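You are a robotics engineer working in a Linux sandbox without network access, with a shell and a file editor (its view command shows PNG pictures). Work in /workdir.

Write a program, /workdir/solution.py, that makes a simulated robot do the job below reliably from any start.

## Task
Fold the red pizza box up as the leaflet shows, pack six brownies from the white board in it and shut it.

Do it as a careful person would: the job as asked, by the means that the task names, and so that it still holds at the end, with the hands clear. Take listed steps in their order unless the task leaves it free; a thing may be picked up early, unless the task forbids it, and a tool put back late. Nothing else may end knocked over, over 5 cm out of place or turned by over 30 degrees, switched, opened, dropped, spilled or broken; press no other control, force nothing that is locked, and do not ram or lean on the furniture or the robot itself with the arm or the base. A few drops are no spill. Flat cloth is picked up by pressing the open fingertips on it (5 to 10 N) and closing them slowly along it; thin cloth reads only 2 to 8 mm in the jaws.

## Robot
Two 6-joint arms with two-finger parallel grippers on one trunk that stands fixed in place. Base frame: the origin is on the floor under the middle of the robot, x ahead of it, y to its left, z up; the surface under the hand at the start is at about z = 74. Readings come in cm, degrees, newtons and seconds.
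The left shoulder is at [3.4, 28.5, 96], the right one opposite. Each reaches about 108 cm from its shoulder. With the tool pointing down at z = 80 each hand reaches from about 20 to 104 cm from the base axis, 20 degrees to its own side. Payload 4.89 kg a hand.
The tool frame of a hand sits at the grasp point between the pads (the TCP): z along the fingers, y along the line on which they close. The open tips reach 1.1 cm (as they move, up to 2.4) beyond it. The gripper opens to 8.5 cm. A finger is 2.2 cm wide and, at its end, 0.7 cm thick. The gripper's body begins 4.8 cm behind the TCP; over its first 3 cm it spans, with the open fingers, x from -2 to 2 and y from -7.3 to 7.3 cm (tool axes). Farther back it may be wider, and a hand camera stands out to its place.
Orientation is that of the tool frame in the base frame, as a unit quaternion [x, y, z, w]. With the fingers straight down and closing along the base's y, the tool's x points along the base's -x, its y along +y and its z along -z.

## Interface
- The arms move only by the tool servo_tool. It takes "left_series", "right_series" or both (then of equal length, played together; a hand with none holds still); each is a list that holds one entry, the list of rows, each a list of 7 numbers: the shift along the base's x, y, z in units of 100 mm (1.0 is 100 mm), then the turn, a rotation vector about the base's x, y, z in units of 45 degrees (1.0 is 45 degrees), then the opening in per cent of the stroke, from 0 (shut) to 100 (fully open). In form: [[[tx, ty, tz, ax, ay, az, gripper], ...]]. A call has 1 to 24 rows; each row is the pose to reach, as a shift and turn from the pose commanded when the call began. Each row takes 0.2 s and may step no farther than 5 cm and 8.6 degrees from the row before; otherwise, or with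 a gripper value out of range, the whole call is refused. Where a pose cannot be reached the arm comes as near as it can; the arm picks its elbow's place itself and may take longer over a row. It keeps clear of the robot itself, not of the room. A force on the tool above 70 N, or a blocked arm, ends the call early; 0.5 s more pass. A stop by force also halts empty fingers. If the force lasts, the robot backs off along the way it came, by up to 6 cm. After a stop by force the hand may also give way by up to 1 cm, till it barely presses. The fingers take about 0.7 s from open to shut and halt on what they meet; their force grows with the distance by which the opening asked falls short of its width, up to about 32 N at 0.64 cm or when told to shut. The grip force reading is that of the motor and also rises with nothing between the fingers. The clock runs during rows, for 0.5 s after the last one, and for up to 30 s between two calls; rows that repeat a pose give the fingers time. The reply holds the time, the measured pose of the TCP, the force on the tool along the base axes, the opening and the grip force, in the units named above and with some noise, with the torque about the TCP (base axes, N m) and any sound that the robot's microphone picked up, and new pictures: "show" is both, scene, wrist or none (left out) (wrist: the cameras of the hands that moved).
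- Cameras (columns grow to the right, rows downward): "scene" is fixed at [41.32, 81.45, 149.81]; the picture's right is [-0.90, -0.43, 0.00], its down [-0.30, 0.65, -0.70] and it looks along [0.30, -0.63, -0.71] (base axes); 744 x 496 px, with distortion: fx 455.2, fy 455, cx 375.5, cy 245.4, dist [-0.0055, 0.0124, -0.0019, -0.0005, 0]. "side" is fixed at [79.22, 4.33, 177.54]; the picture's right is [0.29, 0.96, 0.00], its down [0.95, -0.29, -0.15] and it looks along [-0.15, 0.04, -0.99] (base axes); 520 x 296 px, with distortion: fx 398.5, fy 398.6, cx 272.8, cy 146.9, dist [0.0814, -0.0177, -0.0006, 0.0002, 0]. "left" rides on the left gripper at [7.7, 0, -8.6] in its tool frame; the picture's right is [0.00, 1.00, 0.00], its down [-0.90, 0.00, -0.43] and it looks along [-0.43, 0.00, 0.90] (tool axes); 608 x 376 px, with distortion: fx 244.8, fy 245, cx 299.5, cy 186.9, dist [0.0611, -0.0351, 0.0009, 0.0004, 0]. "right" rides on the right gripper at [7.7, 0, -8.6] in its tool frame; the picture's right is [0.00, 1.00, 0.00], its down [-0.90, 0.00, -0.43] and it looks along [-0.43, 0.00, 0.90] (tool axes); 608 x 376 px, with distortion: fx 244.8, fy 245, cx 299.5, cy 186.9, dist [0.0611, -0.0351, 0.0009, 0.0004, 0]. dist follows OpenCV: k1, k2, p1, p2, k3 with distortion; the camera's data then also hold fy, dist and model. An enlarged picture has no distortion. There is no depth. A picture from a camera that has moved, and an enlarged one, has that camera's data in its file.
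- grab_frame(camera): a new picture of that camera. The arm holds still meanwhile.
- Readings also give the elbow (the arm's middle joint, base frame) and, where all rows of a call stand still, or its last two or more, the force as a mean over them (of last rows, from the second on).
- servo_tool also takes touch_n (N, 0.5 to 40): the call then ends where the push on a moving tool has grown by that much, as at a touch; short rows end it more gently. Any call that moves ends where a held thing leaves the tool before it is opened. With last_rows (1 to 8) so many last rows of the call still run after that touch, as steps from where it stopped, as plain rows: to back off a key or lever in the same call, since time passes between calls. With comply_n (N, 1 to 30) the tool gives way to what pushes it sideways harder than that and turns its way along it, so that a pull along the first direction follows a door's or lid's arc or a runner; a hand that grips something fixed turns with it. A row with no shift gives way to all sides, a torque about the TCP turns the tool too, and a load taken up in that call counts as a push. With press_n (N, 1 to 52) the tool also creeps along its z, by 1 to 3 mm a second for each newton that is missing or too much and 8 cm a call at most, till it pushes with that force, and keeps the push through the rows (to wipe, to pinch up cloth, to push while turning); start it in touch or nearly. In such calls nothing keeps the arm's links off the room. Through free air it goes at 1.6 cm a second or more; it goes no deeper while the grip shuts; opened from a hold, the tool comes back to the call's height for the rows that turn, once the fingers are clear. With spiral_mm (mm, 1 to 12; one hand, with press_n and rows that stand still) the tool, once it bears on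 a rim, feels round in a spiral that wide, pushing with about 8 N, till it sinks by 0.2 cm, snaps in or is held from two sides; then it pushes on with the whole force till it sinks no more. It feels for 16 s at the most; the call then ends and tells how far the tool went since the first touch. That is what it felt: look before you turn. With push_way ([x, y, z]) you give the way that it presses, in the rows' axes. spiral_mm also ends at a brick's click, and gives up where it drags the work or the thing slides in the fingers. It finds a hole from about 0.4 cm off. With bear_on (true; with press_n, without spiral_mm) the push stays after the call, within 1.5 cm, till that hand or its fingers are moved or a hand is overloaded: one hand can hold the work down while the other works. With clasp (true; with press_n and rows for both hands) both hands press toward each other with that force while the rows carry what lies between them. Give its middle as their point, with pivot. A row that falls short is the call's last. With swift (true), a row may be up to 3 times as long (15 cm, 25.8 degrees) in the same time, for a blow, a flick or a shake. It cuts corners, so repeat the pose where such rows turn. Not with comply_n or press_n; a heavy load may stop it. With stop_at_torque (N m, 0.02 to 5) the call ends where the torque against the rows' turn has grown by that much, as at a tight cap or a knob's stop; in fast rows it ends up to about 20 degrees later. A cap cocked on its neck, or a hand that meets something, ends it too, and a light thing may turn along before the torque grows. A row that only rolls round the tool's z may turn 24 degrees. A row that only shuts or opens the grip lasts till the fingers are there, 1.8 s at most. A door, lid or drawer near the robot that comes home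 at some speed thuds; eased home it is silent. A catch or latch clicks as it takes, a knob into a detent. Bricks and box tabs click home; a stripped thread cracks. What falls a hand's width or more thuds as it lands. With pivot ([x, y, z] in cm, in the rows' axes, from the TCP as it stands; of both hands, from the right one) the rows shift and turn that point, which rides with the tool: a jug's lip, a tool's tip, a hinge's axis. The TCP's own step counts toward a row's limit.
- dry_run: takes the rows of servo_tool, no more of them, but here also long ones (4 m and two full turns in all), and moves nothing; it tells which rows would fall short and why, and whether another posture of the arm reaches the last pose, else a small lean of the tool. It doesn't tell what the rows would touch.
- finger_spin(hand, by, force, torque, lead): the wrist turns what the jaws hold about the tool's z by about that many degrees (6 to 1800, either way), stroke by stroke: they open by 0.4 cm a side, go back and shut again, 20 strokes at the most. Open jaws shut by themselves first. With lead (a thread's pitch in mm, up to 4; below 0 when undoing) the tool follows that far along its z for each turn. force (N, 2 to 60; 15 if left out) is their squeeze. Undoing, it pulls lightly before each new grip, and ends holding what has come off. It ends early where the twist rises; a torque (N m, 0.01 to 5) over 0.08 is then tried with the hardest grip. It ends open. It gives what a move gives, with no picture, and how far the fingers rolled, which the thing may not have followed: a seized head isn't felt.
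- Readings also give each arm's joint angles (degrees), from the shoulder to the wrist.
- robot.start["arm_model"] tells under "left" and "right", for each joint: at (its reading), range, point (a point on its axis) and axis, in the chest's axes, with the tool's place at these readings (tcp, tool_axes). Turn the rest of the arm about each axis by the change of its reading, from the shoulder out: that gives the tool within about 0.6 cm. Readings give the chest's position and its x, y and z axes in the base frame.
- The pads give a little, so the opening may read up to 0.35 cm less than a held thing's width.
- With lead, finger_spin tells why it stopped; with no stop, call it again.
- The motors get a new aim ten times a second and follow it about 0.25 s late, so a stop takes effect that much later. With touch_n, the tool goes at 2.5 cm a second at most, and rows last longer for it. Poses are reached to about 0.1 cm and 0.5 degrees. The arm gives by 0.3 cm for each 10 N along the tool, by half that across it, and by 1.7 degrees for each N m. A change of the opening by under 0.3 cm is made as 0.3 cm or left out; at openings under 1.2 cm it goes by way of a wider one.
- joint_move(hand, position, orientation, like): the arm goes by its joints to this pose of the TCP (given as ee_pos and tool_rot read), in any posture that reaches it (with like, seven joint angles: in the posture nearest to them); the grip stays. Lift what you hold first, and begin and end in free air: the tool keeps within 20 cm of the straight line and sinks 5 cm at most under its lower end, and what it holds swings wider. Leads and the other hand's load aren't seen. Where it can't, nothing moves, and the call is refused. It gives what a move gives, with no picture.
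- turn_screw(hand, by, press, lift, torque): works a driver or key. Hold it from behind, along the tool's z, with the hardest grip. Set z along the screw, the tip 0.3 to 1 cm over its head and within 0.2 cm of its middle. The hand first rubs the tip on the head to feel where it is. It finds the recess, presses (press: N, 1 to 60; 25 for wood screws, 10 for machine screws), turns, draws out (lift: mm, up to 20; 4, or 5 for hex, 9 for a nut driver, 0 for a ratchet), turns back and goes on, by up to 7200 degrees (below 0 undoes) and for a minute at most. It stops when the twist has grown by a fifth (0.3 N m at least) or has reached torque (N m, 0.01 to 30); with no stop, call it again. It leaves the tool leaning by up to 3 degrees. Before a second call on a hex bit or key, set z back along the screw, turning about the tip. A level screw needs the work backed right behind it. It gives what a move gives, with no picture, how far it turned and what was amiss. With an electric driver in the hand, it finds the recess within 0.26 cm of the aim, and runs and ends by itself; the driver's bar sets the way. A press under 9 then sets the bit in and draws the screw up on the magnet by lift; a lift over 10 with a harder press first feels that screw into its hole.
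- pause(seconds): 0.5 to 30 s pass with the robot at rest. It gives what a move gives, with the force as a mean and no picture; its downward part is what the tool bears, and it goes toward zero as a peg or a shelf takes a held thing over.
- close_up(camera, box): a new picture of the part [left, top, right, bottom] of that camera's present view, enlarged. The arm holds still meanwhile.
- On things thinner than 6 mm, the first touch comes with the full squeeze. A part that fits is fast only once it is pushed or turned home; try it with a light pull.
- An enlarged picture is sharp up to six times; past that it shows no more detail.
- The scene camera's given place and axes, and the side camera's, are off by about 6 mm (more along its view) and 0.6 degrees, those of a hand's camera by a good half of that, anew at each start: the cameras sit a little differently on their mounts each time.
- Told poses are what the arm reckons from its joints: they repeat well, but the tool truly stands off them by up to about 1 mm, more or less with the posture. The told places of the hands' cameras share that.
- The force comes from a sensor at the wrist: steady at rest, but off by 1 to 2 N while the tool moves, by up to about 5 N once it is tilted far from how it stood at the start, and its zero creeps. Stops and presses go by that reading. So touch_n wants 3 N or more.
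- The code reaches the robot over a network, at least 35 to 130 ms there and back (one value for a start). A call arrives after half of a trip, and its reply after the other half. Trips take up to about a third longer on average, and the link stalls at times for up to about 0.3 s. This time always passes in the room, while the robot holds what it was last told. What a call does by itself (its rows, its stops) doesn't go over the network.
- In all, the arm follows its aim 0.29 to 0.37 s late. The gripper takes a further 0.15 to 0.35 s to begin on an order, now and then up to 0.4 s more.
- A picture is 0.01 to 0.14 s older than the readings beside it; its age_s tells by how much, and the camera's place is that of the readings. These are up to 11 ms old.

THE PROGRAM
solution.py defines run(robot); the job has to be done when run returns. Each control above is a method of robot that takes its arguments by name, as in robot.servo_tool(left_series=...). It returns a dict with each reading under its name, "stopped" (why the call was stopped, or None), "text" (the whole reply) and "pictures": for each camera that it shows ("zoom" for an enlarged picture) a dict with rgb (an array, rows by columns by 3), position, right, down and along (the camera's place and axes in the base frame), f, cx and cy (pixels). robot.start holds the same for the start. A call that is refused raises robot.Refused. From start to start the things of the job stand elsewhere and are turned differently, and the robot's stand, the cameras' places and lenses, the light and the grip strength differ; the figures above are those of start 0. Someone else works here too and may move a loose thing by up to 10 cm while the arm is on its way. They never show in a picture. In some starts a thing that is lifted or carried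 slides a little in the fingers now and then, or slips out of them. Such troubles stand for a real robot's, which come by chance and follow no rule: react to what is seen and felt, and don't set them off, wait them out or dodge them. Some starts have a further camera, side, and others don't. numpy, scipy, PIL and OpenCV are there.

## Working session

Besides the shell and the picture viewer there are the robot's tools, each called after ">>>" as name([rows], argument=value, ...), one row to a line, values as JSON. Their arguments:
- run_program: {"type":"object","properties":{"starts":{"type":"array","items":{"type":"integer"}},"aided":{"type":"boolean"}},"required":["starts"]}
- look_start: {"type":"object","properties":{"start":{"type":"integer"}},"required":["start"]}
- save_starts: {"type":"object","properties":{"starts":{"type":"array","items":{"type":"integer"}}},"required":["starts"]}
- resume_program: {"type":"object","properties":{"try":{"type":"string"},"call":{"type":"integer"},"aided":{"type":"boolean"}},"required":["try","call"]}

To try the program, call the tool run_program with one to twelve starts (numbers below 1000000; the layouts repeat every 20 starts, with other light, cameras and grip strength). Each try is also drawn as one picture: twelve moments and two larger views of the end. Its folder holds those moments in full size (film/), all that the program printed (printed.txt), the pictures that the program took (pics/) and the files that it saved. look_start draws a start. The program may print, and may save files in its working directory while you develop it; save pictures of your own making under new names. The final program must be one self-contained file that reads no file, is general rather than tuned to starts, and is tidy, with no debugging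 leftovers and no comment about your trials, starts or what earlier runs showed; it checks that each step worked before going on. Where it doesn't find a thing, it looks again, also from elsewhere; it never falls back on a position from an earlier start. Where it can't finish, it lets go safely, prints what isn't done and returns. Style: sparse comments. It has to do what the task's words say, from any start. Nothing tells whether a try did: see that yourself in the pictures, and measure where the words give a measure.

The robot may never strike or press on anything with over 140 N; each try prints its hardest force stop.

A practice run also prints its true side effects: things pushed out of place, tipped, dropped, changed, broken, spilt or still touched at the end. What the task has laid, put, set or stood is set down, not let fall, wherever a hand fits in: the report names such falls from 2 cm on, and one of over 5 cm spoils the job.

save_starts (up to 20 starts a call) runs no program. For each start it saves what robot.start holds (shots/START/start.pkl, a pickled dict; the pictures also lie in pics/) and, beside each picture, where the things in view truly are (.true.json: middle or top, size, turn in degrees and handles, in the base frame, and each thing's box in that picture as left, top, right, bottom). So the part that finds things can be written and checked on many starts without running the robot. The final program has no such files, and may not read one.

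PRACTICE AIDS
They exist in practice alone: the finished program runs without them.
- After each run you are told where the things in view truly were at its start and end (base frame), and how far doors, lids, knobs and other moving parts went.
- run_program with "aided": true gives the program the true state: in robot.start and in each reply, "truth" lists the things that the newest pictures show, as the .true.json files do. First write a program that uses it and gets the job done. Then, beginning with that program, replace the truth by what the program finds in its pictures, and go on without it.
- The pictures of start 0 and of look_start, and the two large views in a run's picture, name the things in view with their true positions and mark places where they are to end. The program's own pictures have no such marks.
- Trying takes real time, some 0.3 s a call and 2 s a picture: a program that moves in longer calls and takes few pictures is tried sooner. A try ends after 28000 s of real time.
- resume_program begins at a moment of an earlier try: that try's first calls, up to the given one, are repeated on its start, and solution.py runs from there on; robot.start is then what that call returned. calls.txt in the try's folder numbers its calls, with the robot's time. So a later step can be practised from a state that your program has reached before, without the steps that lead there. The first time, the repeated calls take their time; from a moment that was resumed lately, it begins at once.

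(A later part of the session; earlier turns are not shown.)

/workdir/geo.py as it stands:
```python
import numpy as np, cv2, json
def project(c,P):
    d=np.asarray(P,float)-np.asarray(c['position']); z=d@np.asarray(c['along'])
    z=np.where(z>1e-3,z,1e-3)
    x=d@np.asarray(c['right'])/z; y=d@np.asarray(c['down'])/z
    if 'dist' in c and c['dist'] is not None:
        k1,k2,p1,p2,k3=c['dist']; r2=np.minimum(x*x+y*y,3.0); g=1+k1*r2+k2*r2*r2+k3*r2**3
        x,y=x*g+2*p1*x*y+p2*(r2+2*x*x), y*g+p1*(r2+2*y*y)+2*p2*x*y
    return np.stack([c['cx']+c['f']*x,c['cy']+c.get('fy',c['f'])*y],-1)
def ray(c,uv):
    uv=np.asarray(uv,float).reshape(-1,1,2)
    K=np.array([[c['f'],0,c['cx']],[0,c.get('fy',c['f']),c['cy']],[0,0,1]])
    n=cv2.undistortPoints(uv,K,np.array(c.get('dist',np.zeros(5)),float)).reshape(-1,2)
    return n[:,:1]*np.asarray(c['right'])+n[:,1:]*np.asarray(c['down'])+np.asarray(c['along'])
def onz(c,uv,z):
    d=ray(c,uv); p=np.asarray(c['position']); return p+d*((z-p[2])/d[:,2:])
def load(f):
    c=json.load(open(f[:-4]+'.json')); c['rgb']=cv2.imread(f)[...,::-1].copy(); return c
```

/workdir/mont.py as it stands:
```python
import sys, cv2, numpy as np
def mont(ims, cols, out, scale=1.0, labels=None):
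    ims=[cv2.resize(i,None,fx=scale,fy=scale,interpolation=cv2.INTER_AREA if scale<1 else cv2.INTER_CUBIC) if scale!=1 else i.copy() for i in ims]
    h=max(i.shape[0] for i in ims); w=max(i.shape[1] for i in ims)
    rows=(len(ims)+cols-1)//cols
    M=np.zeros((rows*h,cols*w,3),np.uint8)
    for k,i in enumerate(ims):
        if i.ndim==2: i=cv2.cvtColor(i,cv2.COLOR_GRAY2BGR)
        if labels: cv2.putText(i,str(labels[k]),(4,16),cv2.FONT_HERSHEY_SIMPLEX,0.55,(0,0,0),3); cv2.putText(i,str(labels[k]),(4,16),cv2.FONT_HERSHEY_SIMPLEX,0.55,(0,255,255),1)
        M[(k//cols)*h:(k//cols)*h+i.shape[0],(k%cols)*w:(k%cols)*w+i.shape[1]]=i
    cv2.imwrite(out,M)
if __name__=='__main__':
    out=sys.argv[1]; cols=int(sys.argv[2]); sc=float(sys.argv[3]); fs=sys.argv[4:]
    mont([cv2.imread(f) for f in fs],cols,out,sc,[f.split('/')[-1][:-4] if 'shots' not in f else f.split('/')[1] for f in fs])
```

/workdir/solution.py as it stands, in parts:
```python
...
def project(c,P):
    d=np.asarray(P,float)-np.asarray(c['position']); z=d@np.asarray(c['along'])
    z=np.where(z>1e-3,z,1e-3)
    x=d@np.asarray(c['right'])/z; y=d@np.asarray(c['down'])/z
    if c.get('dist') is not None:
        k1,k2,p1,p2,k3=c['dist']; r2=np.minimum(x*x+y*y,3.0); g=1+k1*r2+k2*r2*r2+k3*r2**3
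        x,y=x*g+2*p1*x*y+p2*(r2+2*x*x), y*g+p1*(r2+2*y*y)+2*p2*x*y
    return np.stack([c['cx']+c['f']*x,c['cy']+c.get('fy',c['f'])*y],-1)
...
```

```bash
cd /workdir; for d in runs/*/; do echo $d $(stat -c %y $d/solution.py $d/film.png 2>/dev/null | cut -c12-19); done; pip list 2>/dev/null | wc -l; pip list 2>/dev/null | tr '\n' ' ' | tr -s ' ' | cut -c1-900; echo; python3 - <<'EOF'
import json,glob,pickle,numpy as np,cv2
from geo import *
from mont import mont
np.set_printoptions(precision=2,suppress=True)
acc={}; ims=[]; poses={}
for s in range(20):
    T={}; br=[]
    for f in glob.glob(f'shots/{s}/pics/*.true.json'):
        for t in json.load(open(f))['things']:
            if t['name']=='brownie':
                if t['centre'] not in [b['centre'] for b in br]: br.append(t)
            else: T[t['name']]=t
    b=T['red pizza box']; c=np.array(b['centre'][:2])
    a=np.radians(b['yaw'])
    num=den=0
    for k,t in T.items():
        if k.startswith('red') and 'pivot' in t and any(w in k for w in ('wall','lid')) and 'wing' not in k:
            d=np.array(t['centre'][:2])-c; v=d@[-np.sin(a),np.cos(a)]; u=d@[np.cos(a),np.sin(a)]; num+=-u*v; den+=v*v
        if k.startswith('red') and 'side' in k and 'inside' not in k:
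            d=np.array(t['centre'][:2])-c; v=d@[-np.sin(a),np.cos(a)]; u=d@[np.cos(a),np.sin(a)]; num+=u*v; den+=u*u
    a+=np.clip(num/max(den,1),-0.009,0.009); poses[s]=(c.tolist(),float(np.degrees(a)),br)
    Rm=np.array([[np.cos(a),np.sin(a)],[-np.sin(a),np.cos(a)]])
    for k,t in T.items():
        if k.startswith('red') and 'pivot' in t: acc.setdefault(k,[]).append([*Rm@(np.array(t['pivot'][:2])-c),*Rm@(np.array(t['centre'][:2])-c)])
    sk=T.get('skinning box lid'); lf=T.get('leaflet'); 
    o=np.array(sk['centre'][:2]) if sk else None
    bc=np.mean([x['centre'][:2] for x in br],0)
    print(s,'room',o,'box-room',None if o is None else c-o,'yaw %.1f'%np.degrees(a),'leaflet-room',None if (o is None or not lf) else (np.array(lf['centre'][:2])-o,lf['yaw']),'brown-box',bc-c)
    st=pickle.load(open(f'shots/{s}/start.pkl','rb'))
    xs=np.arange(25,100,0.3); ys=np.arange(80,-45,-0.3)
    P=np.stack(list(np.meshgrid(xs[::-1],ys,indexing='ij'))+[np.full((len(xs),len(ys)),74.)],-1)
    cam=st['pictures']['side']; uv=project(cam,P).astype(np.float32)
    ims.append(cv2.remap(cam['rgb'],uv[...,0],uv[...,1],cv2.INTER_LINEAR)[...,::-1].copy())
for k,v in acc.items(): print(k,len(v),np.mean(v,0))
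pickle.dump(poses,open('poses.pkl','wb'))
mont(ims,4,'v/a.png',1,list(range(20)))
EOF
```

```text
runs/002_start4/
runs/003_start4/ 15:55:54 00:00:00
runs/004_start4/ 15:57:49 00:00:00
runs/005_start4/ 16:02:53 00:00:00
runs/006_start4/ 16:06:07 00:00:00
runs/007_start4/ 16:11:16 00:00:00
runs/008_start4/ 16:17:41 00:00:00
runs/009_start4/ 16:23:57 00:00:00
runs/010_start4/ 16:29:56 00:00:00
runs/011_start4/ 16:37:50 00:00:00
0

0 room None box-room None yaw -16.9 leaflet-room None brown-box [ -1.6 -36.6]
1 room [ 57.  -32.5] box-room [-0.5 62.9] yaw -3.2 leaflet-room (array([28.3, 57.7]), -95.0) brown-box [  4.35 -38.65]
2 room None box-room None yaw 0.0 leaflet-room None brown-box [ -0.6 -36.4]
3 room [ 57.  -42.5] box-room [ 3.9 57.3] yaw -1.9 leaflet-room (array([28.4, 58.5]), -93.0) brown-box [ -5.35 -32.73]
4 room [ 67.  -42.5] box-room [ 1.6 58.2] yaw 7.1 leaflet-room None brown-box [  3.43 -36.25]
5 room [ 67.  -47.5] box-room [-5.8 61.1] yaw 0.0 leaflet-room None brown-box [  8.58 -38.77]
6 room [ 57.  -42.5] box-room [ 0.2 60.5] yaw 2.3 leaflet-room None brown-box [ -5.7 -36.2]
7 room [ 57.  -37.5] box-room [-0.7 59.5] yaw 30.5 leaflet-room (array([28.2, 55.2]), -88.0) brown-box [  5.1  -41.25]
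8 room None box-room None yaw 7.4 leaflet-room None brown-box [ -0.3 -35.8]
9 room [ 52.  -42.5] box-room [-1.3 58.1] yaw -11.0 leaflet-room None brown-box [  5.07 -36.53]
10 room [ 57.  -37.5] box-room [ 1.5 61.6] yaw -8.6 leaflet-room None brown-box [  1.5  -37.53]
11 room [ 67.  -37.5] box-room [-4.2 63.7] yaw -4.5 leaflet-room None brown-box [  2.9  -36.67]
12 room [ 62.  -42.5] box-room [-3.2 56.5] yaw -10.5 leaflet-room (array([28.3, 58.5]), -97.0) brown-box [  5.63 -34.03]
13 room None box-room None yaw -16.7 leaflet-room None brown-box [ -0.55 -40.23]
14 room [ 47.  -37.5] box-room [-0.9 60.5] yaw 10.0 leaflet-room (array([27.4, 55.9]), -90.0) brown-box [ -0.  -37.3]
15 room [ 57.  -37.5] box-room [-0.9 61.4] yaw 13.9 leaflet-room (array([27.8, 57.2]), -91.0) brown-box [  5.2 -36.3]
16 room [ 47.  -37.5] box-room [ 1.5 54.7] yaw 7.0 leaflet-room (array([28.8, 57.8]), -91.0) brown-box [ -1.45 -33.5 ]
17 room None box-room None yaw -9.7 leaflet-room None brown-box [ -6.2  -35.37]
18 room None box-room None yaw -6.7 leaflet-room None brown-box [ -5.2 -41.2]
19 room [ 62.  -37.5] box-room [ 1.1 57.2] yaw -4.9 leaflet-room (array([28.3, 56.4]), -90.0) brown-box [  0.3 -32.9]
red pizza box left side 9 [ -9.64   0.02 -12.06   0.  ]
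red pizza box left front ear 5 [-12.12  -9.82 -12.05 -12.71]
red pizza box front wall 11 [  0.   -10.15   0.   -12.57]
red pizza box wall top 8 [  0.01 -14.95   0.01 -15.32]
red pizza box inner wall 6 [  0.   -15.61   0.01 -18.01]
red pizza box left back ear 2 [-12.14   9.85 -12.06  12.53]
red pizza box back wall 12 [ 0.01 10.19  0.01 12.6 ]
red pizza box right back ear 11 [12.14  9.83 12.05 12.53]
red pizza box right side 13 [ 9.66  0.01 12.08 -0.  ]
red pizza box right front ear 7 [ 12.14  -9.81  12.08 -12.75]
red pizza box right lid wing 1 [ 9.23 24.68 11.11 24.94]
red pizza box lid 1 [ 0.02 14.96 -0.   24.59]
```

View /workdir/v/a.png

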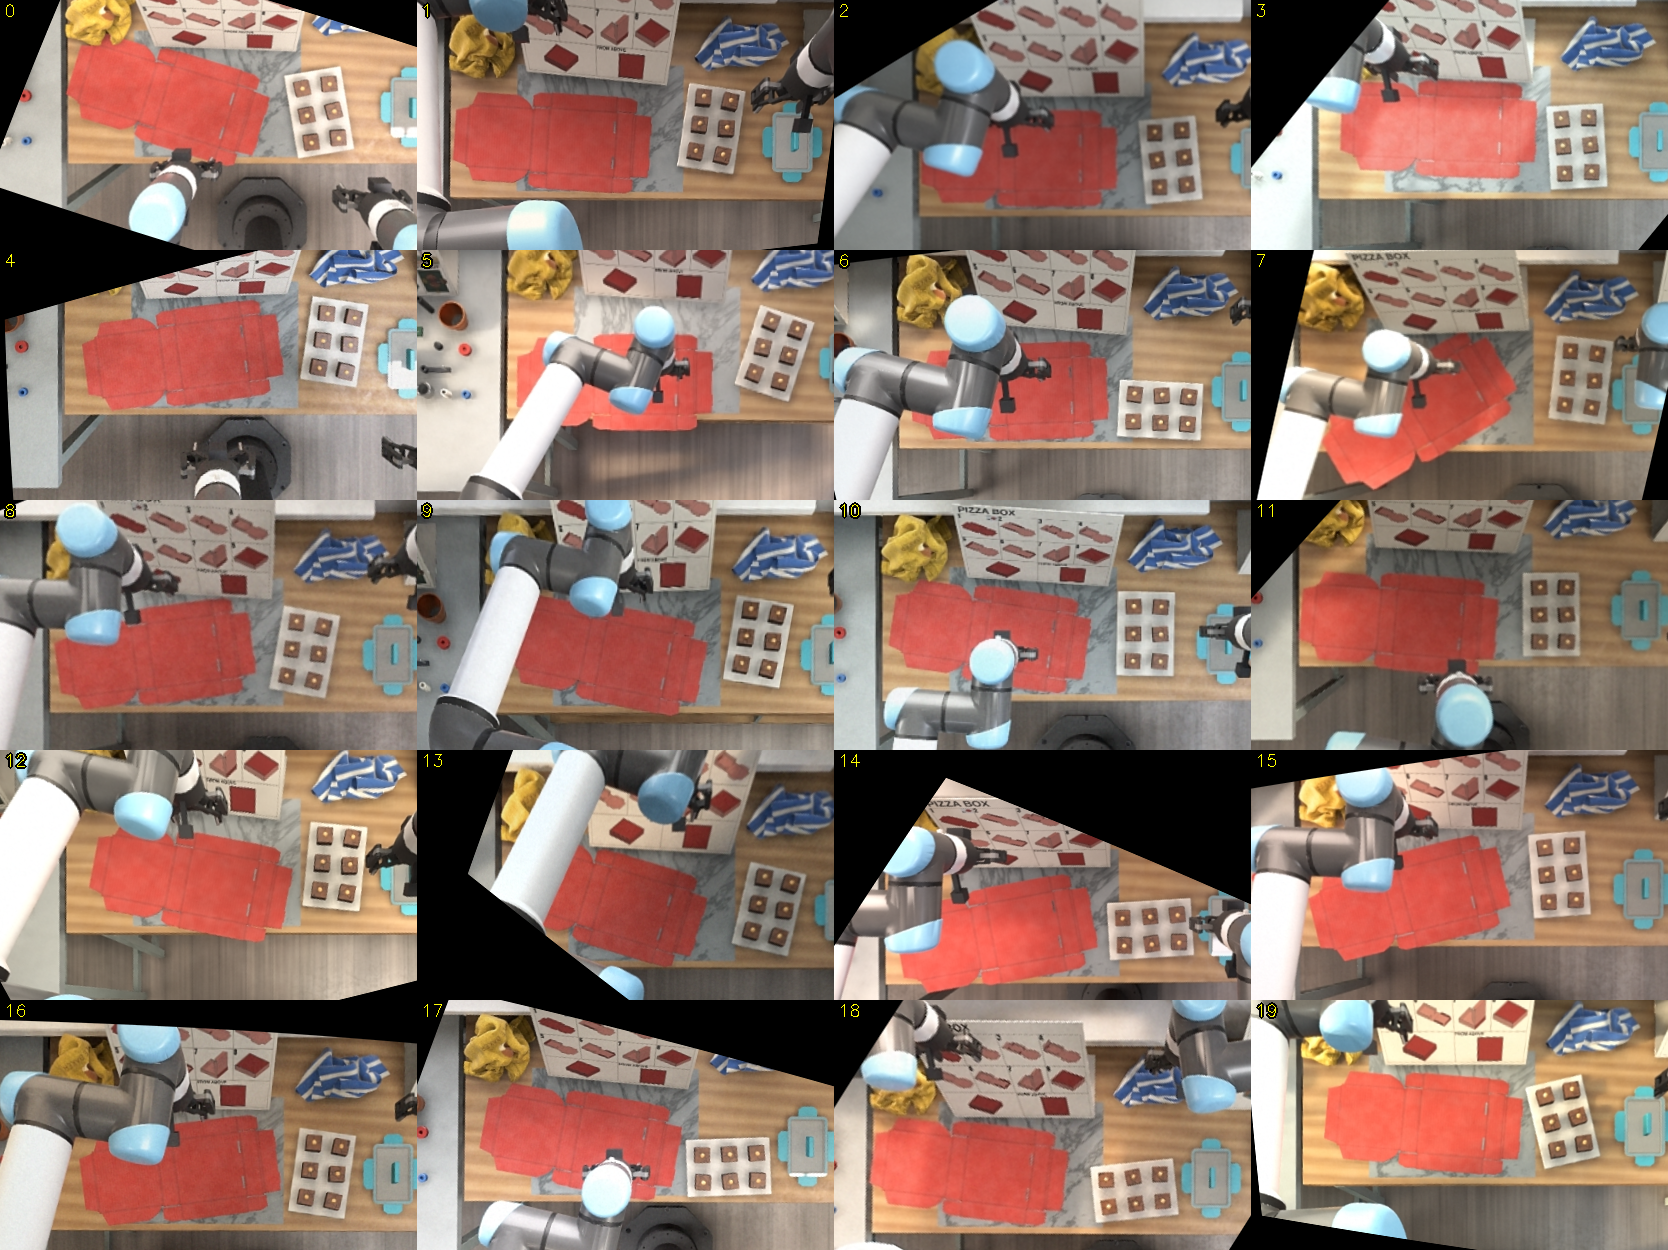

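```bash
cd /workdir
cat > src/core.py <<'EOF'
import cv2
import numpy as np
from scipy.optimize import least_squares
from scipy.spatial.transform import Rotation

X, Y, Z = np.eye(3)
HANDS = ('left', 'right')
STROKE = 8.5
PAD = 0.68          # thickness of a finger's end
CARD = 0.3


class Failed(Exception):
    pass


def turn(axis, degrees):
    axis = np.asarray(axis, float)
    return Rotation.from_rotvec(axis / np.linalg.norm(axis) * degrees, degrees=True)


def cosd(a):
    return np.cos(np.radians(a))


def sind(a):
    return np.sin(np.radians(a))


def upright(closing, toward=None, lean=0.0):
    """Fingers down, closing along a level direction, the hand leaning toward another."""
    q = Rotation.from_matrix(np.column_stack([np.cross(closing, -Z), closing, -Z]))
    return turn(np.cross(Z, toward), lean) * q if lean else q


def tip_reach(opening):
    """How far the fingertips stand beyond the TCP."""
    return np.sqrt(5.7 ** 2 - (opening / 2 - 0.55) ** 2) - 3.28


def pose(point, q, opening=0.0, side=0.0):
    """The pose that puts the fingertips' end, `side` cm along the closing line, at a point."""
    return np.asarray(point) - q.apply([0, side, tip_reach(opening)]), q, opening


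def steps(start, end, step=4.5, angle=8.2):
    (p0, q0, _), (p1, q1, opening) = start, end
    swing = (q1 * q0.inv()).as_rotvec(degrees=True)
    n = int(max(np.linalg.norm(p1 - p0) / step, np.linalg.norm(swing) / angle)) + 1
    return [(p0 + (p1 - p0) * k / n, Rotation.from_rotvec(swing * k / n, degrees=True) * q0, opening)
            for k in range(1, n + 1)]


class Arms:
    """Absolute poses (position, rotation, opening) on top of the robot's relative rows."""

    def __init__(self, robot):
        self.robot, self.reading = robot, robot.start
        self.aim = {h: (*self.measured(h), min(self.opening(h), STROKE)) for h in HANDS}

    def measured(self, hand):
        return (np.array(self.reading[hand + '_ee_pos'], float),
                Rotation.from_quat(self.reading[hand + '_tool_rot']))

    def opening(self, hand):
        return self.reading[hand + '_opening']

    def force(self, hand):
        return np.array(self.reading[hand + '_force'], float)

    def tip(self, hand, side=0.0):
        p, q = self.measured(hand)
        return p + q.apply([0, side, tip_reach(self.aim[hand][2])])

    def route(self, hand, poses, step=4.5):
        rows, last = [], self.aim[hand]
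        for target in poses:
            rows += steps(last, target, step)
            last = target
        return rows

    def play(self, paths, **options):
        """Runs the rows; returns why they were stopped, if they were."""
        count = max(len(rows) for rows in paths.values())
        for first in range(0, count, 24):
            series, ends = {}, {}
            for hand, rows in paths.items():
                part = [rows[min(k, len(rows) - 1)] for k in range(first, min(first + 24, count))]
                p0, q0, _ = self.aim[hand]
                series[hand + '_series'] = [[
                    [*map(float, (p - p0) / 10), *map(float, (q * q0.inv()).as_rotvec(degrees=True) / 45),
                     float(np.clip(opening / STROKE * 100, 0, 100))] for p, q, opening in part]]
                ends[hand] = part[-1]
            self.reading = self.robot.servo_tool(**series, **options)
            stopped = self.reading['stopped']
            for hand, end in ends.items():
                self.aim[hand] = (*self.measured(hand), end[2]) if stopped or 'press_n' in options else end
            if stopped:
                return stopped
        return None

    def move(self, hand, *poses, step=4.5, **options):
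        return self.play({hand: self.route(hand, poses, step)}, **options)

    def shifted(self, hand, by):
        p, q, opening = self.aim[hand]
        return p + by, q, opening

    def wait(self, seconds):
        self.reading = self.robot.pause(seconds=seconds)


class Frame:
    """The box: origin under the middle of its floor, u across it, v toward the lid."""

    def __init__(self, x, y, yaw, z):
        self.origin, self.yaw = np.array([x, y, z], float), yaw
        self.u, self.v = turn(Z, yaw).apply([X, Y])

    def at(self, u, v, z=0.0):
        return self.origin + u * self.u + v * self.v + z * Z

    def local(self, point):
        return (np.asarray(point) - self.origin) @ np.column_stack([self.u, self.v, Z])

EOF
cat > src/fold.py <<'EOF'

SIDE_U, WALL = 9.65, 4.8
END_V, EAR_V = 10.15, 9.82
FRONT_LENGTH = 10.2
LID_V, LID_LENGTH, WING_U, WING, FLAP = 14.95, 19.3, 9.25, 3.9, 4.0
FINGER = np.array([(0, 0), (0, 0.65), (0.42, 0.65), (0.67, 1.1), (0.67, 3.7)])   # its back: (out, up) from the tip's edge


def finger_on_flap(angle, length, radius, lean):
    """Where the tip's leading edge is (outward, up from the crease) when the finger backs a flap."""
    along, normal = np.array([cosd(angle), sind(angle)]), np.array([sind(angle), -cosd(angle)])
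    shape = np.concatenate([np.linspace(a, b, 12) for a, b in zip(FINGER, FINGER[1:])])
    shape = shape[:, :1] * [-cosd(lean), sind(lean)] + shape[:, 1:] * [sind(lean), cosd(lean)]
    if angle > 90 + lean + 60:
        shape = shape[:1]
    near = shape[radius + shape @ along <= length]
    return radius * along + (CARD / 2 - (near @ normal).min()) * normal


class Job:
    def __init__(self, robot):
        self.robot, self.arms = robot, Arms(robot)
        self.box = None

    def hover(self, hand, target, height):
        """Poses that lead to a target by way of a safe height of the fingertips."""
        p, q, opening = self.arms.aim[hand]
        level = self.box.origin[2] + height + 2.4
        poses = [(np.array([p[0], p[1], level]), q, opening)] if p[2] < level - 0.5 else []
        return poses + [(np.array([*target[0][:2], max(level, target[0][2])]), target[1], target[2]), target]

    def holder_pose(self, hand, u, v, z, lean=30):
        away = -self.box.v if hand == 'right' else self.box.v
        q = upright(np.cross(away, Z), away, lean)
        return pose(self.box.at(u, v, z + 0.9 * sind(lean)), q)

    def bear(self, hand, newtons):
        """Lowers the fingertips onto the card and leaves them pressing on it."""
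        arms = self.arms
        if not arms.move(hand, arms.shifted(hand, -1.8 * Z), step=0.45, touch_n=5):
            raise Failed('no card under the holding hand')
        arms.play({hand: [arms.aim[hand]] * 5}, press_n=newtons, bear_on=True, push_way=[0, 0, -1])
        self.log('bear', hand)

    def edge_pose(self, hinge, out, closing, length, z=1.0):
        side = -PAD * np.sign(closing @ out)
        return pose(hinge + out * (length + 1.1) + (z - CARD / 2) * Z, upright(closing, out, -3), side=side)

    def lift_edge(self, hand, hinge, out, closing, length, push, angle=32, lean=15):
        """From beside a flat flap: pushes on its cut edge and carries it up. Returns the felt hinge."""
        arms, side = self.arms, -PAD * np.sign(closing @ out)
        arms.move(hand, arms.shifted(hand, -1.25 * Z), step=0.25, touch_n=3)
        self.log('table', hand)
        press = dict(press_n=push, push_way=[float(c) for c in -out])
        arms.play({hand: [arms.aim[hand]] * 7}, **press)
        self.log('edge', hand)
        start = arms.tip(hand, side)
        rows = [pose(start + length * sind(a) * Z - out * length * (1 - cosd(a)),
                     upright(closing, out, np.interp(a, [0, 10, angle], [-3, 0, lean])), side=side)
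                for a in np.linspace(0, angle, 11)[1:]]
        arms.play({hand: rows}, **press)
        self.log('risen', hand)
        tip = arms.tip(hand, side)
        height = tip[2] - hinge[2] + CARD / 2 * cosd(angle)
        felt = (tip - hinge) @ out - np.sqrt(length ** 2 - height ** 2)
        self.note('felt', felt, (start - hinge) @ out - length)
        if abs(felt) > 2.0 or arms.force(hand) @ out < 0.4 * push:
            return None
        return hinge + felt * out

    def fold_flap(self, hand, hinge, out, closing, length, peak, hold, push):
        arms, side, lean = self.arms, -PAD * np.sign(closing @ out), 15
        hinge = self.lift_edge(hand, hinge, out, closing, length, push)
        if hinge is None:
            raise Failed('flap slipped')
        q = upright(closing, out, lean)

        def place(point):
            return pose(hinge + point[0] * out + point[1] * Z, q, side=side)

        def on_edge(a, extra):
            return place((length + extra) * np.array([cosd(a), sind(a)]) + CARD / 2 * np.array([sind(a), -cosd(a)]))

        radius = length - 1.2
        rows = [on_edge(a, -0.25) for a in (42, 52, 62, 72, 82, 82)] + [on_edge(68, 0.5), on_edge(45, 1.0)]
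        rows += [place([length + 1.0, 1.6]), place([length + 0.6, 1.3])]
        rows += [place(finger_on_flap(a, length, radius, lean)) for a in np.linspace(42, peak, 13)]
        arms.move(hand, *rows)
        self.log('peak', hand)
        arms.wait(hold)
        self.log('held', hand)
        self.snap('peak', hinge)
        arms.move(hand, arms.shifted(hand, (6.5 - arms.tip(hand)[2] + hinge[2]) * Z), step=1.0)

    def fold_sides(self):
        arms, box = self.arms, self.box
        for sign in (-1, 1):
            hinge, out = box.at(sign * SIDE_U, 1.0, CARD / 2), sign * box.u
            paths = {'left': arms.route('left', self.hover('left', self.edge_pose(hinge, out, box.u, WALL), 7))}
            if sign < 0:
                paths['right'] = arms.route('right', self.hover('right', self.holder_pose('right', 0, -3.5, 1.2), 7))
            arms.play(paths)
            if sign < 0:
                self.bear('right', 45)
            self.fold_flap('left', hinge, out, box.u, WALL, 133, 5, 15)
            self.snap('side', hinge)

    def ear_path(self, su, sv, closing, peak=140):
        """The fingertips' sweep round the crease of the ear at corner (su, sv)."""
        box, q = self.box, upright(closing)
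        poses = []
        for a in (-28, *np.linspace(0, peak, 11)):
            u = SIDE_U + np.interp(a, [0, 60], [1.0, 0.4]) - 3.8 * sind(a) + 1.45 * cosd(a)
            v = EAR_V + 3.8 * cosd(a) + 1.45 * sind(a)
            poses.append(pose(box.at(su * u, sv * v, 2.4), q))
        return poses

    def fold_ears(self, hand, sv, closing, other=None):
        arms = self.arms
        for su in (1, -1):
            path = self.ear_path(su, sv, closing)
            paths = {hand: arms.route(hand, self.hover(hand, path[0], 7))}
            arms.play(paths)
            arms.move(hand, *path[1:], *[path[-1]] * 10)
            self.log('ear', hand)
            self.snap('ear', self.box.at(su * SIDE_U, sv * EAR_V, 2))
            arms.move(hand, path[-3], (path[-3][0] + 4.6 * Z, *path[-3][1:]))

    def swap_to_front(self):
        arms, box = self.arms, self.box
        right = pose(box.at(12.5, -14, 7), upright(box.v))
        arms.play({'right': arms.route('right', self.hover('right', right, 7)),
                   'left': arms.route('left', self.hover('left', self.holder_pose('left', 0, 6.5, 7, 20), 7))})
        arms.move('left', self.holder_pose('left', 0, 6.5, 1.2, 20))
        self.bear('left', 30)

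    def raise_front(self):
        arms, box, hand = self.arms, self.box, 'right'
        hinge, out, lean = box.at(0, -END_V, CARD / 2), -box.v, 15
        arms.move(hand, *self.hover(hand, self.edge_pose(hinge, out, box.v, FRONT_LENGTH), 7))
        felt = self.lift_edge(hand, hinge, out, box.v, FRONT_LENGTH, 8, angle=28)
        if felt is None:
            raise Failed('front slipped')
        self.snap('front lifted', hinge)
        q = upright(box.v, out, lean)

        def on_edge(a, extra):
            r = FRONT_LENGTH + extra
            return pose(felt + (r * cosd(a) + CARD / 2 * sind(a)) * out + (r * sind(a) - CARD / 2 * cosd(a)) * Z, q, side=PAD)

        arms.move(hand, *[on_edge(a, -0.15) for a in np.arange(34, 89, 6)], on_edge(88, -0.15))
        self.log('front up', hand)
        self.snap('front up', hinge)
        arms.move(hand, on_edge(75, 0), on_edge(60, 0.6), on_edge(40, 1.5))
        self.snap('front rest', hinge)

    def roll_front(self):
        arms, box, hand = self.arms, self.box, 'right'
        hinge, out, wide = box.at(0, -END_V, CARD / 2), -box.v, 5.0

        def inner_finger(outward, up, lean, edge, opening=wide):
            return pose(hinge + outward * out + up * Z, upright(box.v, out, lean), opening, opening / 2 + edge)

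        rows = [inner_finger(*finger_on_flap(a, FRONT_LENGTH, 8.6, 15), 15, PAD) for a in np.linspace(35, 90, 9)]
        arms.move(hand, (rows[0][0] + 1.0 * out, *rows[0][1:]))
        arms.move(hand, *rows)
        self.log('front 90', hand); self.snap('front 90', hinge)
        rows = []
        for a in np.linspace(0, 140, 15)[1:]:
            knee = np.array([-0.65 * sind(a / 2), WALL + 0.65 * cosd(a / 2)])
            point = knee + 3.2 * np.array([-sind(a), cosd(a)]) + CARD / 2 * np.array([cosd(a), sind(a)])
            rows.append(inner_finger(*point, np.interp(a, [0, 90], [15, 0]), np.interp(a, [70, 110], [PAD, 0])))
        for part in (rows[:5], rows[5:9], rows[9:12], rows[12:]):
            arms.move(hand, *part)
            self.log('roll', hand); self.snap('roll', hinge)
        middle = box.at(0, -EAR_V)
        for opening, z in ((3.4, 2.0), (2.2, 1.5), (1.3, 1.3), (0, 1.3)):
            arms.move(hand, *[pose(middle + z * Z, upright(box.v), opening)] * 4)
            self.log('pinch', hand); self.snap('pinch', hinge)
        arms.move(hand, *[(*arms.aim[hand][:2], 4.0)] * 3)
        arms.move(hand, arms.shifted(hand, 7 * Z))
        self.snap('done', hinge)

EOF
cat > src/dev.py <<'EOF'

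np.set_printoptions(precision=2, suppress=True, linewidth=200)
_LOG = open('log.txt', 'w', buffering=1)
_SHORT = {'left side': 'LS', 'right side': 'RS', 'left front ear': 'LF', 'right front ear': 'RF', 'left back ear': 'LB', 'right back ear': 'RB', 'front wall': 'FW', 'wall top': 'TOP', 'inner wall': 'IN', 'back wall': 'BW', 'lid': 'LID', 'left lid wing': 'LW', 'right lid wing': 'RW'}
def _proj(c, P):
    d = np.asarray(P, float) - c['position']; z = max(d @ c['along'], 1e-3)
    return c['cx'] + c['f'] * (d @ c['right']) / z, c['cy'] + c['f'] * (d @ c['down']) / z
class Dev(Job):
    snaps = True
    cam = 'scene'
    half = 17
    def note(self, *a): print('   ', *[np.round(x, 2) if isinstance(x, (float, np.ndarray)) else x for x in a], file=_LOG)
    def log(self, tag, hand):
        a = self.arms; b = self.box; r = a.reading
        F = a.force(hand) @ np.column_stack([b.u, b.v, Z])
        extra = [l[:150] for l in r['text'].split('\n')[1:] if not l.startswith(('left', 'right', 'chest', 'stopped in', 'truth'))]
        print(f"{r['time']:.0f} {tag} {hand[0]} tip={b.local(a.tip(hand))} F={np.round(F,1)} op={a.opening(hand)} gf={r[hand+'_finger_force']}", (r['stopped'] or '')[:60], *extra, file=_LOG)
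    def snap(self, tag, P, cam=None, force=False):
        if not (self.snaps or force): return
        cam = cam or self.cam
        if not hasattr(self, 'cams'): self.cams = {}; self.nsnap = 0
        if cam in HANDS:
            r = self.robot.grab_frame(camera=cam); pic = r['pictures'][cam]
        else:
            if cam not in self.cams:
                self.cams[cam] = self.robot.start.get('pictures', {}).get(cam) or self.robot.grab_frame(camera=cam)['pictures'][cam]
            c = self.cams[cam]; u, v = _proj(c, P); w = self.half * c['f'] / np.linalg.norm(P - c['position'])
            H, W = c['rgb'].shape[:2]; h = w * H / W; u = np.clip(u, w, W - w); v = np.clip(v, h, H - h)
            r = self.robot.close_up(camera=cam, box=[int(max(0, u - w)), int(max(0, v - h)), int(min(W, u + w)), int(min(H, v + h))]); pic = r['pictures']['zoom']
        self.truth = r.get('truth') or []
        self.nsnap += 1
        cv2.imwrite(f"s{self.nsnap:02d}_{tag.replace(' ', '_')}.jpg", pic['rgb'][..., ::-1])
        ang = ' '.join(f"{_SHORT.get(t['name'][14:], t['name'][14:])}={t['now']:.0f}" for t in self.truth if t['name'].startswith('red pizza box') and 'now' in t and abs(t['now']) > 0.9)
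        bx = [(t['centre'], t['yaw'], t['tilt']) for t in self.truth if t['name'] == 'red pizza box']
        print(f"    [{self.nsnap}] {tag}: {ang} {bx}", file=_LOG)
    def true_box(self, truth=None):
        T = {t['name']: t for t in (truth or self.truth)}
        b = T['red pizza box']; c = np.array(b['centre'][:2]); a = np.radians(b['yaw']); num = den = 0
        for k, t in T.items():
            if k.startswith('red') and 'pivot' in t:
                d = np.array(t['pivot'][:2]) - c; v = d @ [-np.sin(a), np.cos(a)]; u = d @ [np.cos(a), np.sin(a)]
                if ('wall' in k or k.endswith('lid')): num += -u * v; den += v * v
                elif 'side' in k: num += u * v; den += u * u
        a += np.clip(num / max(den, 1), -0.009, 0.009)
        self.box = Frame(c[0], c[1], np.degrees(a), 74.0)
        self.note('box', self.box.origin, float(self.box.yaw))

def dev_start(robot, grips=None):
    if 'left_ee_pos' not in robot.start:
        robot.start.update({k: v for k, v in robot.pause(seconds=0.5).items() if k != 'pictures'})
    job = Dev(robot)
    for h in HANDS:
        if job.arms.opening(h) < 0.3: job.arms.aim[h] = (*job.arms.aim[h][:2], 0.0)
    return job
EOF
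cat > src/m1.py <<'EOF'
def run(robot):
    job = dev_start(robot)
    job.true_box(robot.start['truth'])
    try:
        job.fold_sides()
        job.true_box()
        job.fold_ears('left', 1, job.box.u)
        job.swap_to_front()
        job.fold_ears('right', -1, job.box.v)
        job.snap('ears', job.box.at(0, 0))
        job.true_box()
        job.raise_front()
        job.true_box()
        job.roll_front()
    except Failed as e:
        job.note('FAILED', str(e)); job.snap('failed', job.box.at(0, 0))
EOF
cat > b.sh <<'EOF'
#!/bin/bash
cd /workdir; cat src/core.py $(ls src/see.py 2>/dev/null) src/fold.py $(ls src/fold2.py 2>/dev/null) src/dev.py src/$1.py > solution.py; python3 -m py_compile solution.py; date
EOF
cat > show.sh <<'EOF'
#!/bin/bash
cd /workdir; d=${D:-$(ls -d runs/*/ | tail -1)}; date; echo $d; cut -c1-220 $d/log.txt; ls $d/s*.jpg >/dev/null 2>&1 && python3 mont.py v/a.png ${1:-5} ${2:-0.5} $d/s*.jpg
EOF
chmod +x b.sh show.sh; ./b.sh m1; python3 - <<'EOF'
import os
os.chdir('/tmp')
import sys; sys.path.insert(0,'/workdir')
from solution import *
for a in range(30,180,12): print(a, finger_on_flap(a,4.8,3.6,15))
EOF
```

```text
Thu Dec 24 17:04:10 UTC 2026
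30 [ 4.24 -0.14]
42 [3.81 1.15]
54 [3.13 2.18]
66 [2.36 2.89]
78 [1.49 3.36]
90 [0.5 3.6]
102 [-0.51  3.57]
114 [-1.33  3.35]
126 [-1.99  3.  ]
138 [-2.57  2.52]
150 [-3.04  1.93]
162 [-3.38  1.26]
174 [-3.56  0.53]
```

```bash
cd /workdir && ls && cat b.sh show.sh && cat src/core.py
```

```text
__pycache__
b.sh
geo.py
mont.py
pics
poses.pkl
runs
shots
show.sh
solution.py
src
start0
v
#!/bin/bash
cd /workdir; cat src/core.py $(ls src/see.py 2>/dev/null) src/fold.py $(ls src/fold2.py 2>/dev/null) src/dev.py src/$1.py > solution.py; python3 -m py_compile solution.py; date
#!/bin/bash
cd /workdir; d=${D:-$(ls -d runs/*/ | tail -1)}; date; echo $d; cut -c1-220 $d/log.txt; ls $d/s*.jpg >/dev/null 2>&1 && python3 mont.py v/a.png ${1:-5} ${2:-0.5} $d/s*.jpg
import cv2
import numpy as np
from scipy.optimize import least_squares
from scipy.spatial.transform import Rotation

X, Y, Z = np.eye(3)
HANDS = ('left', 'right')
STROKE = 8.5
PAD = 0.68          # thickness of a finger's end
CARD = 0.3


class Failed(Exception):
    pass


def turn(axis, degrees):
    axis = np.asarray(axis, float)
    return Rotation.from_rotvec(axis / np.linalg.norm(axis) * degrees, degrees=True)


def cosd(a):
    return np.cos(np.radians(a))


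def sind(a):
    return np.sin(np.radians(a))


def upright(closing, toward=None, lean=0.0):
    """Fingers down, closing along a level direction, the hand leaning toward another."""
    q = Rotation.from_matrix(np.column_stack([np.cross(closing, -Z), closing, -Z]))
    return turn(np.cross(Z, toward), lean) * q if lean else q


def tip_reach(opening):
    """How far the fingertips stand beyond the TCP."""
    return np.sqrt(5.7 ** 2 - (opening / 2 - 0.55) ** 2) - 3.28


def pose(point, q, opening=0.0, side=0.0):
    """The pose that puts the fingertips' end, `side` cm along the closing line, at a point."""
    return np.asarray(point) - q.apply([0, side, tip_reach(opening)]), q, opening


def steps(start, end, step=4.5, angle=8.2):
    (p0, q0, _), (p1, q1, opening) = start, end
    swing = (q1 * q0.inv()).as_rotvec(degrees=True)
    n = int(max(np.linalg.norm(p1 - p0) / step, np.linalg.norm(swing) / angle)) + 1
    return [(p0 + (p1 - p0) * k / n, Rotation.from_rotvec(swing * k / n, degrees=True) * q0, opening)
            for k in range(1, n + 1)]


class Arms:
    """Absolute poses (position, rotation, opening) on top of the robot's relative rows."""

    def __init__(self, robot):
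        self.robot, self.reading = robot, robot.start
        self.aim = {h: (*self.measured(h), min(self.opening(h), STROKE)) for h in HANDS}

    def measured(self, hand):
        return (np.array(self.reading[hand + '_ee_pos'], float),
                Rotation.from_quat(self.reading[hand + '_tool_rot']))

    def opening(self, hand):
        return self.reading[hand + '_opening']

    def force(self, hand):
        return np.array(self.reading[hand + '_force'], float)

    def tip(self, hand, side=0.0):
        p, q = self.measured(hand)
        return p + q.apply([0, side, tip_reach(self.aim[hand][2])])

    def route(self, hand, poses, step=4.5):
        rows, last = [], self.aim[hand]
        for target in poses:
            rows += steps(last, target, step)
            last = target
        return rows

    def play(self, paths, **options):
        """Runs the rows; returns why they were stopped, if they were."""
        count = max(len(rows) for rows in paths.values())
        for first in range(0, count, 24):
            series, ends = {}, {}
            for hand, rows in paths.items():
                part = [rows[min(k, len(rows) - 1)] for k in range(first, min(first + 24, count))]
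                p0, q0, _ = self.aim[hand]
                series[hand + '_series'] = [[
                    [*map(float, (p - p0) / 10), *map(float, (q * q0.inv()).as_rotvec(degrees=True) / 45),
                     float(np.clip(opening / STROKE * 100, 0, 100))] for p, q, opening in part]]
                ends[hand] = part[-1]
            self.reading = self.robot.servo_tool(**series, **options)
            stopped = self.reading['stopped']
            for hand, end in ends.items():
                self.aim[hand] = (*self.measured(hand), end[2]) if stopped or 'press_n' in options else end
            if stopped:
                return stopped
        return None

    def move(self, hand, *poses, step=4.5, **options):
        return self.play({hand: self.route(hand, poses, step)}, **options)

    def shifted(self, hand, by):
        p, q, opening = self.aim[hand]
        return p + by, q, opening

    def wait(self, seconds):
        self.reading = self.robot.pause(seconds=seconds)


class Frame:
    """The box: origin under the middle of its floor, u across it, v toward the lid."""

    def __init__(self, x, y, yaw, z):
        self.origin, self.yaw = np.array([x, y, z], float), yaw
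        self.u, self.v = turn(Z, yaw).apply([X, Y])

    def at(self, u, v, z=0.0):
        return self.origin + u * self.u + v * self.v + z * Z

    def local(self, point):
        return (np.asarray(point) - self.origin) @ np.column_stack([self.u, self.v, Z])
```

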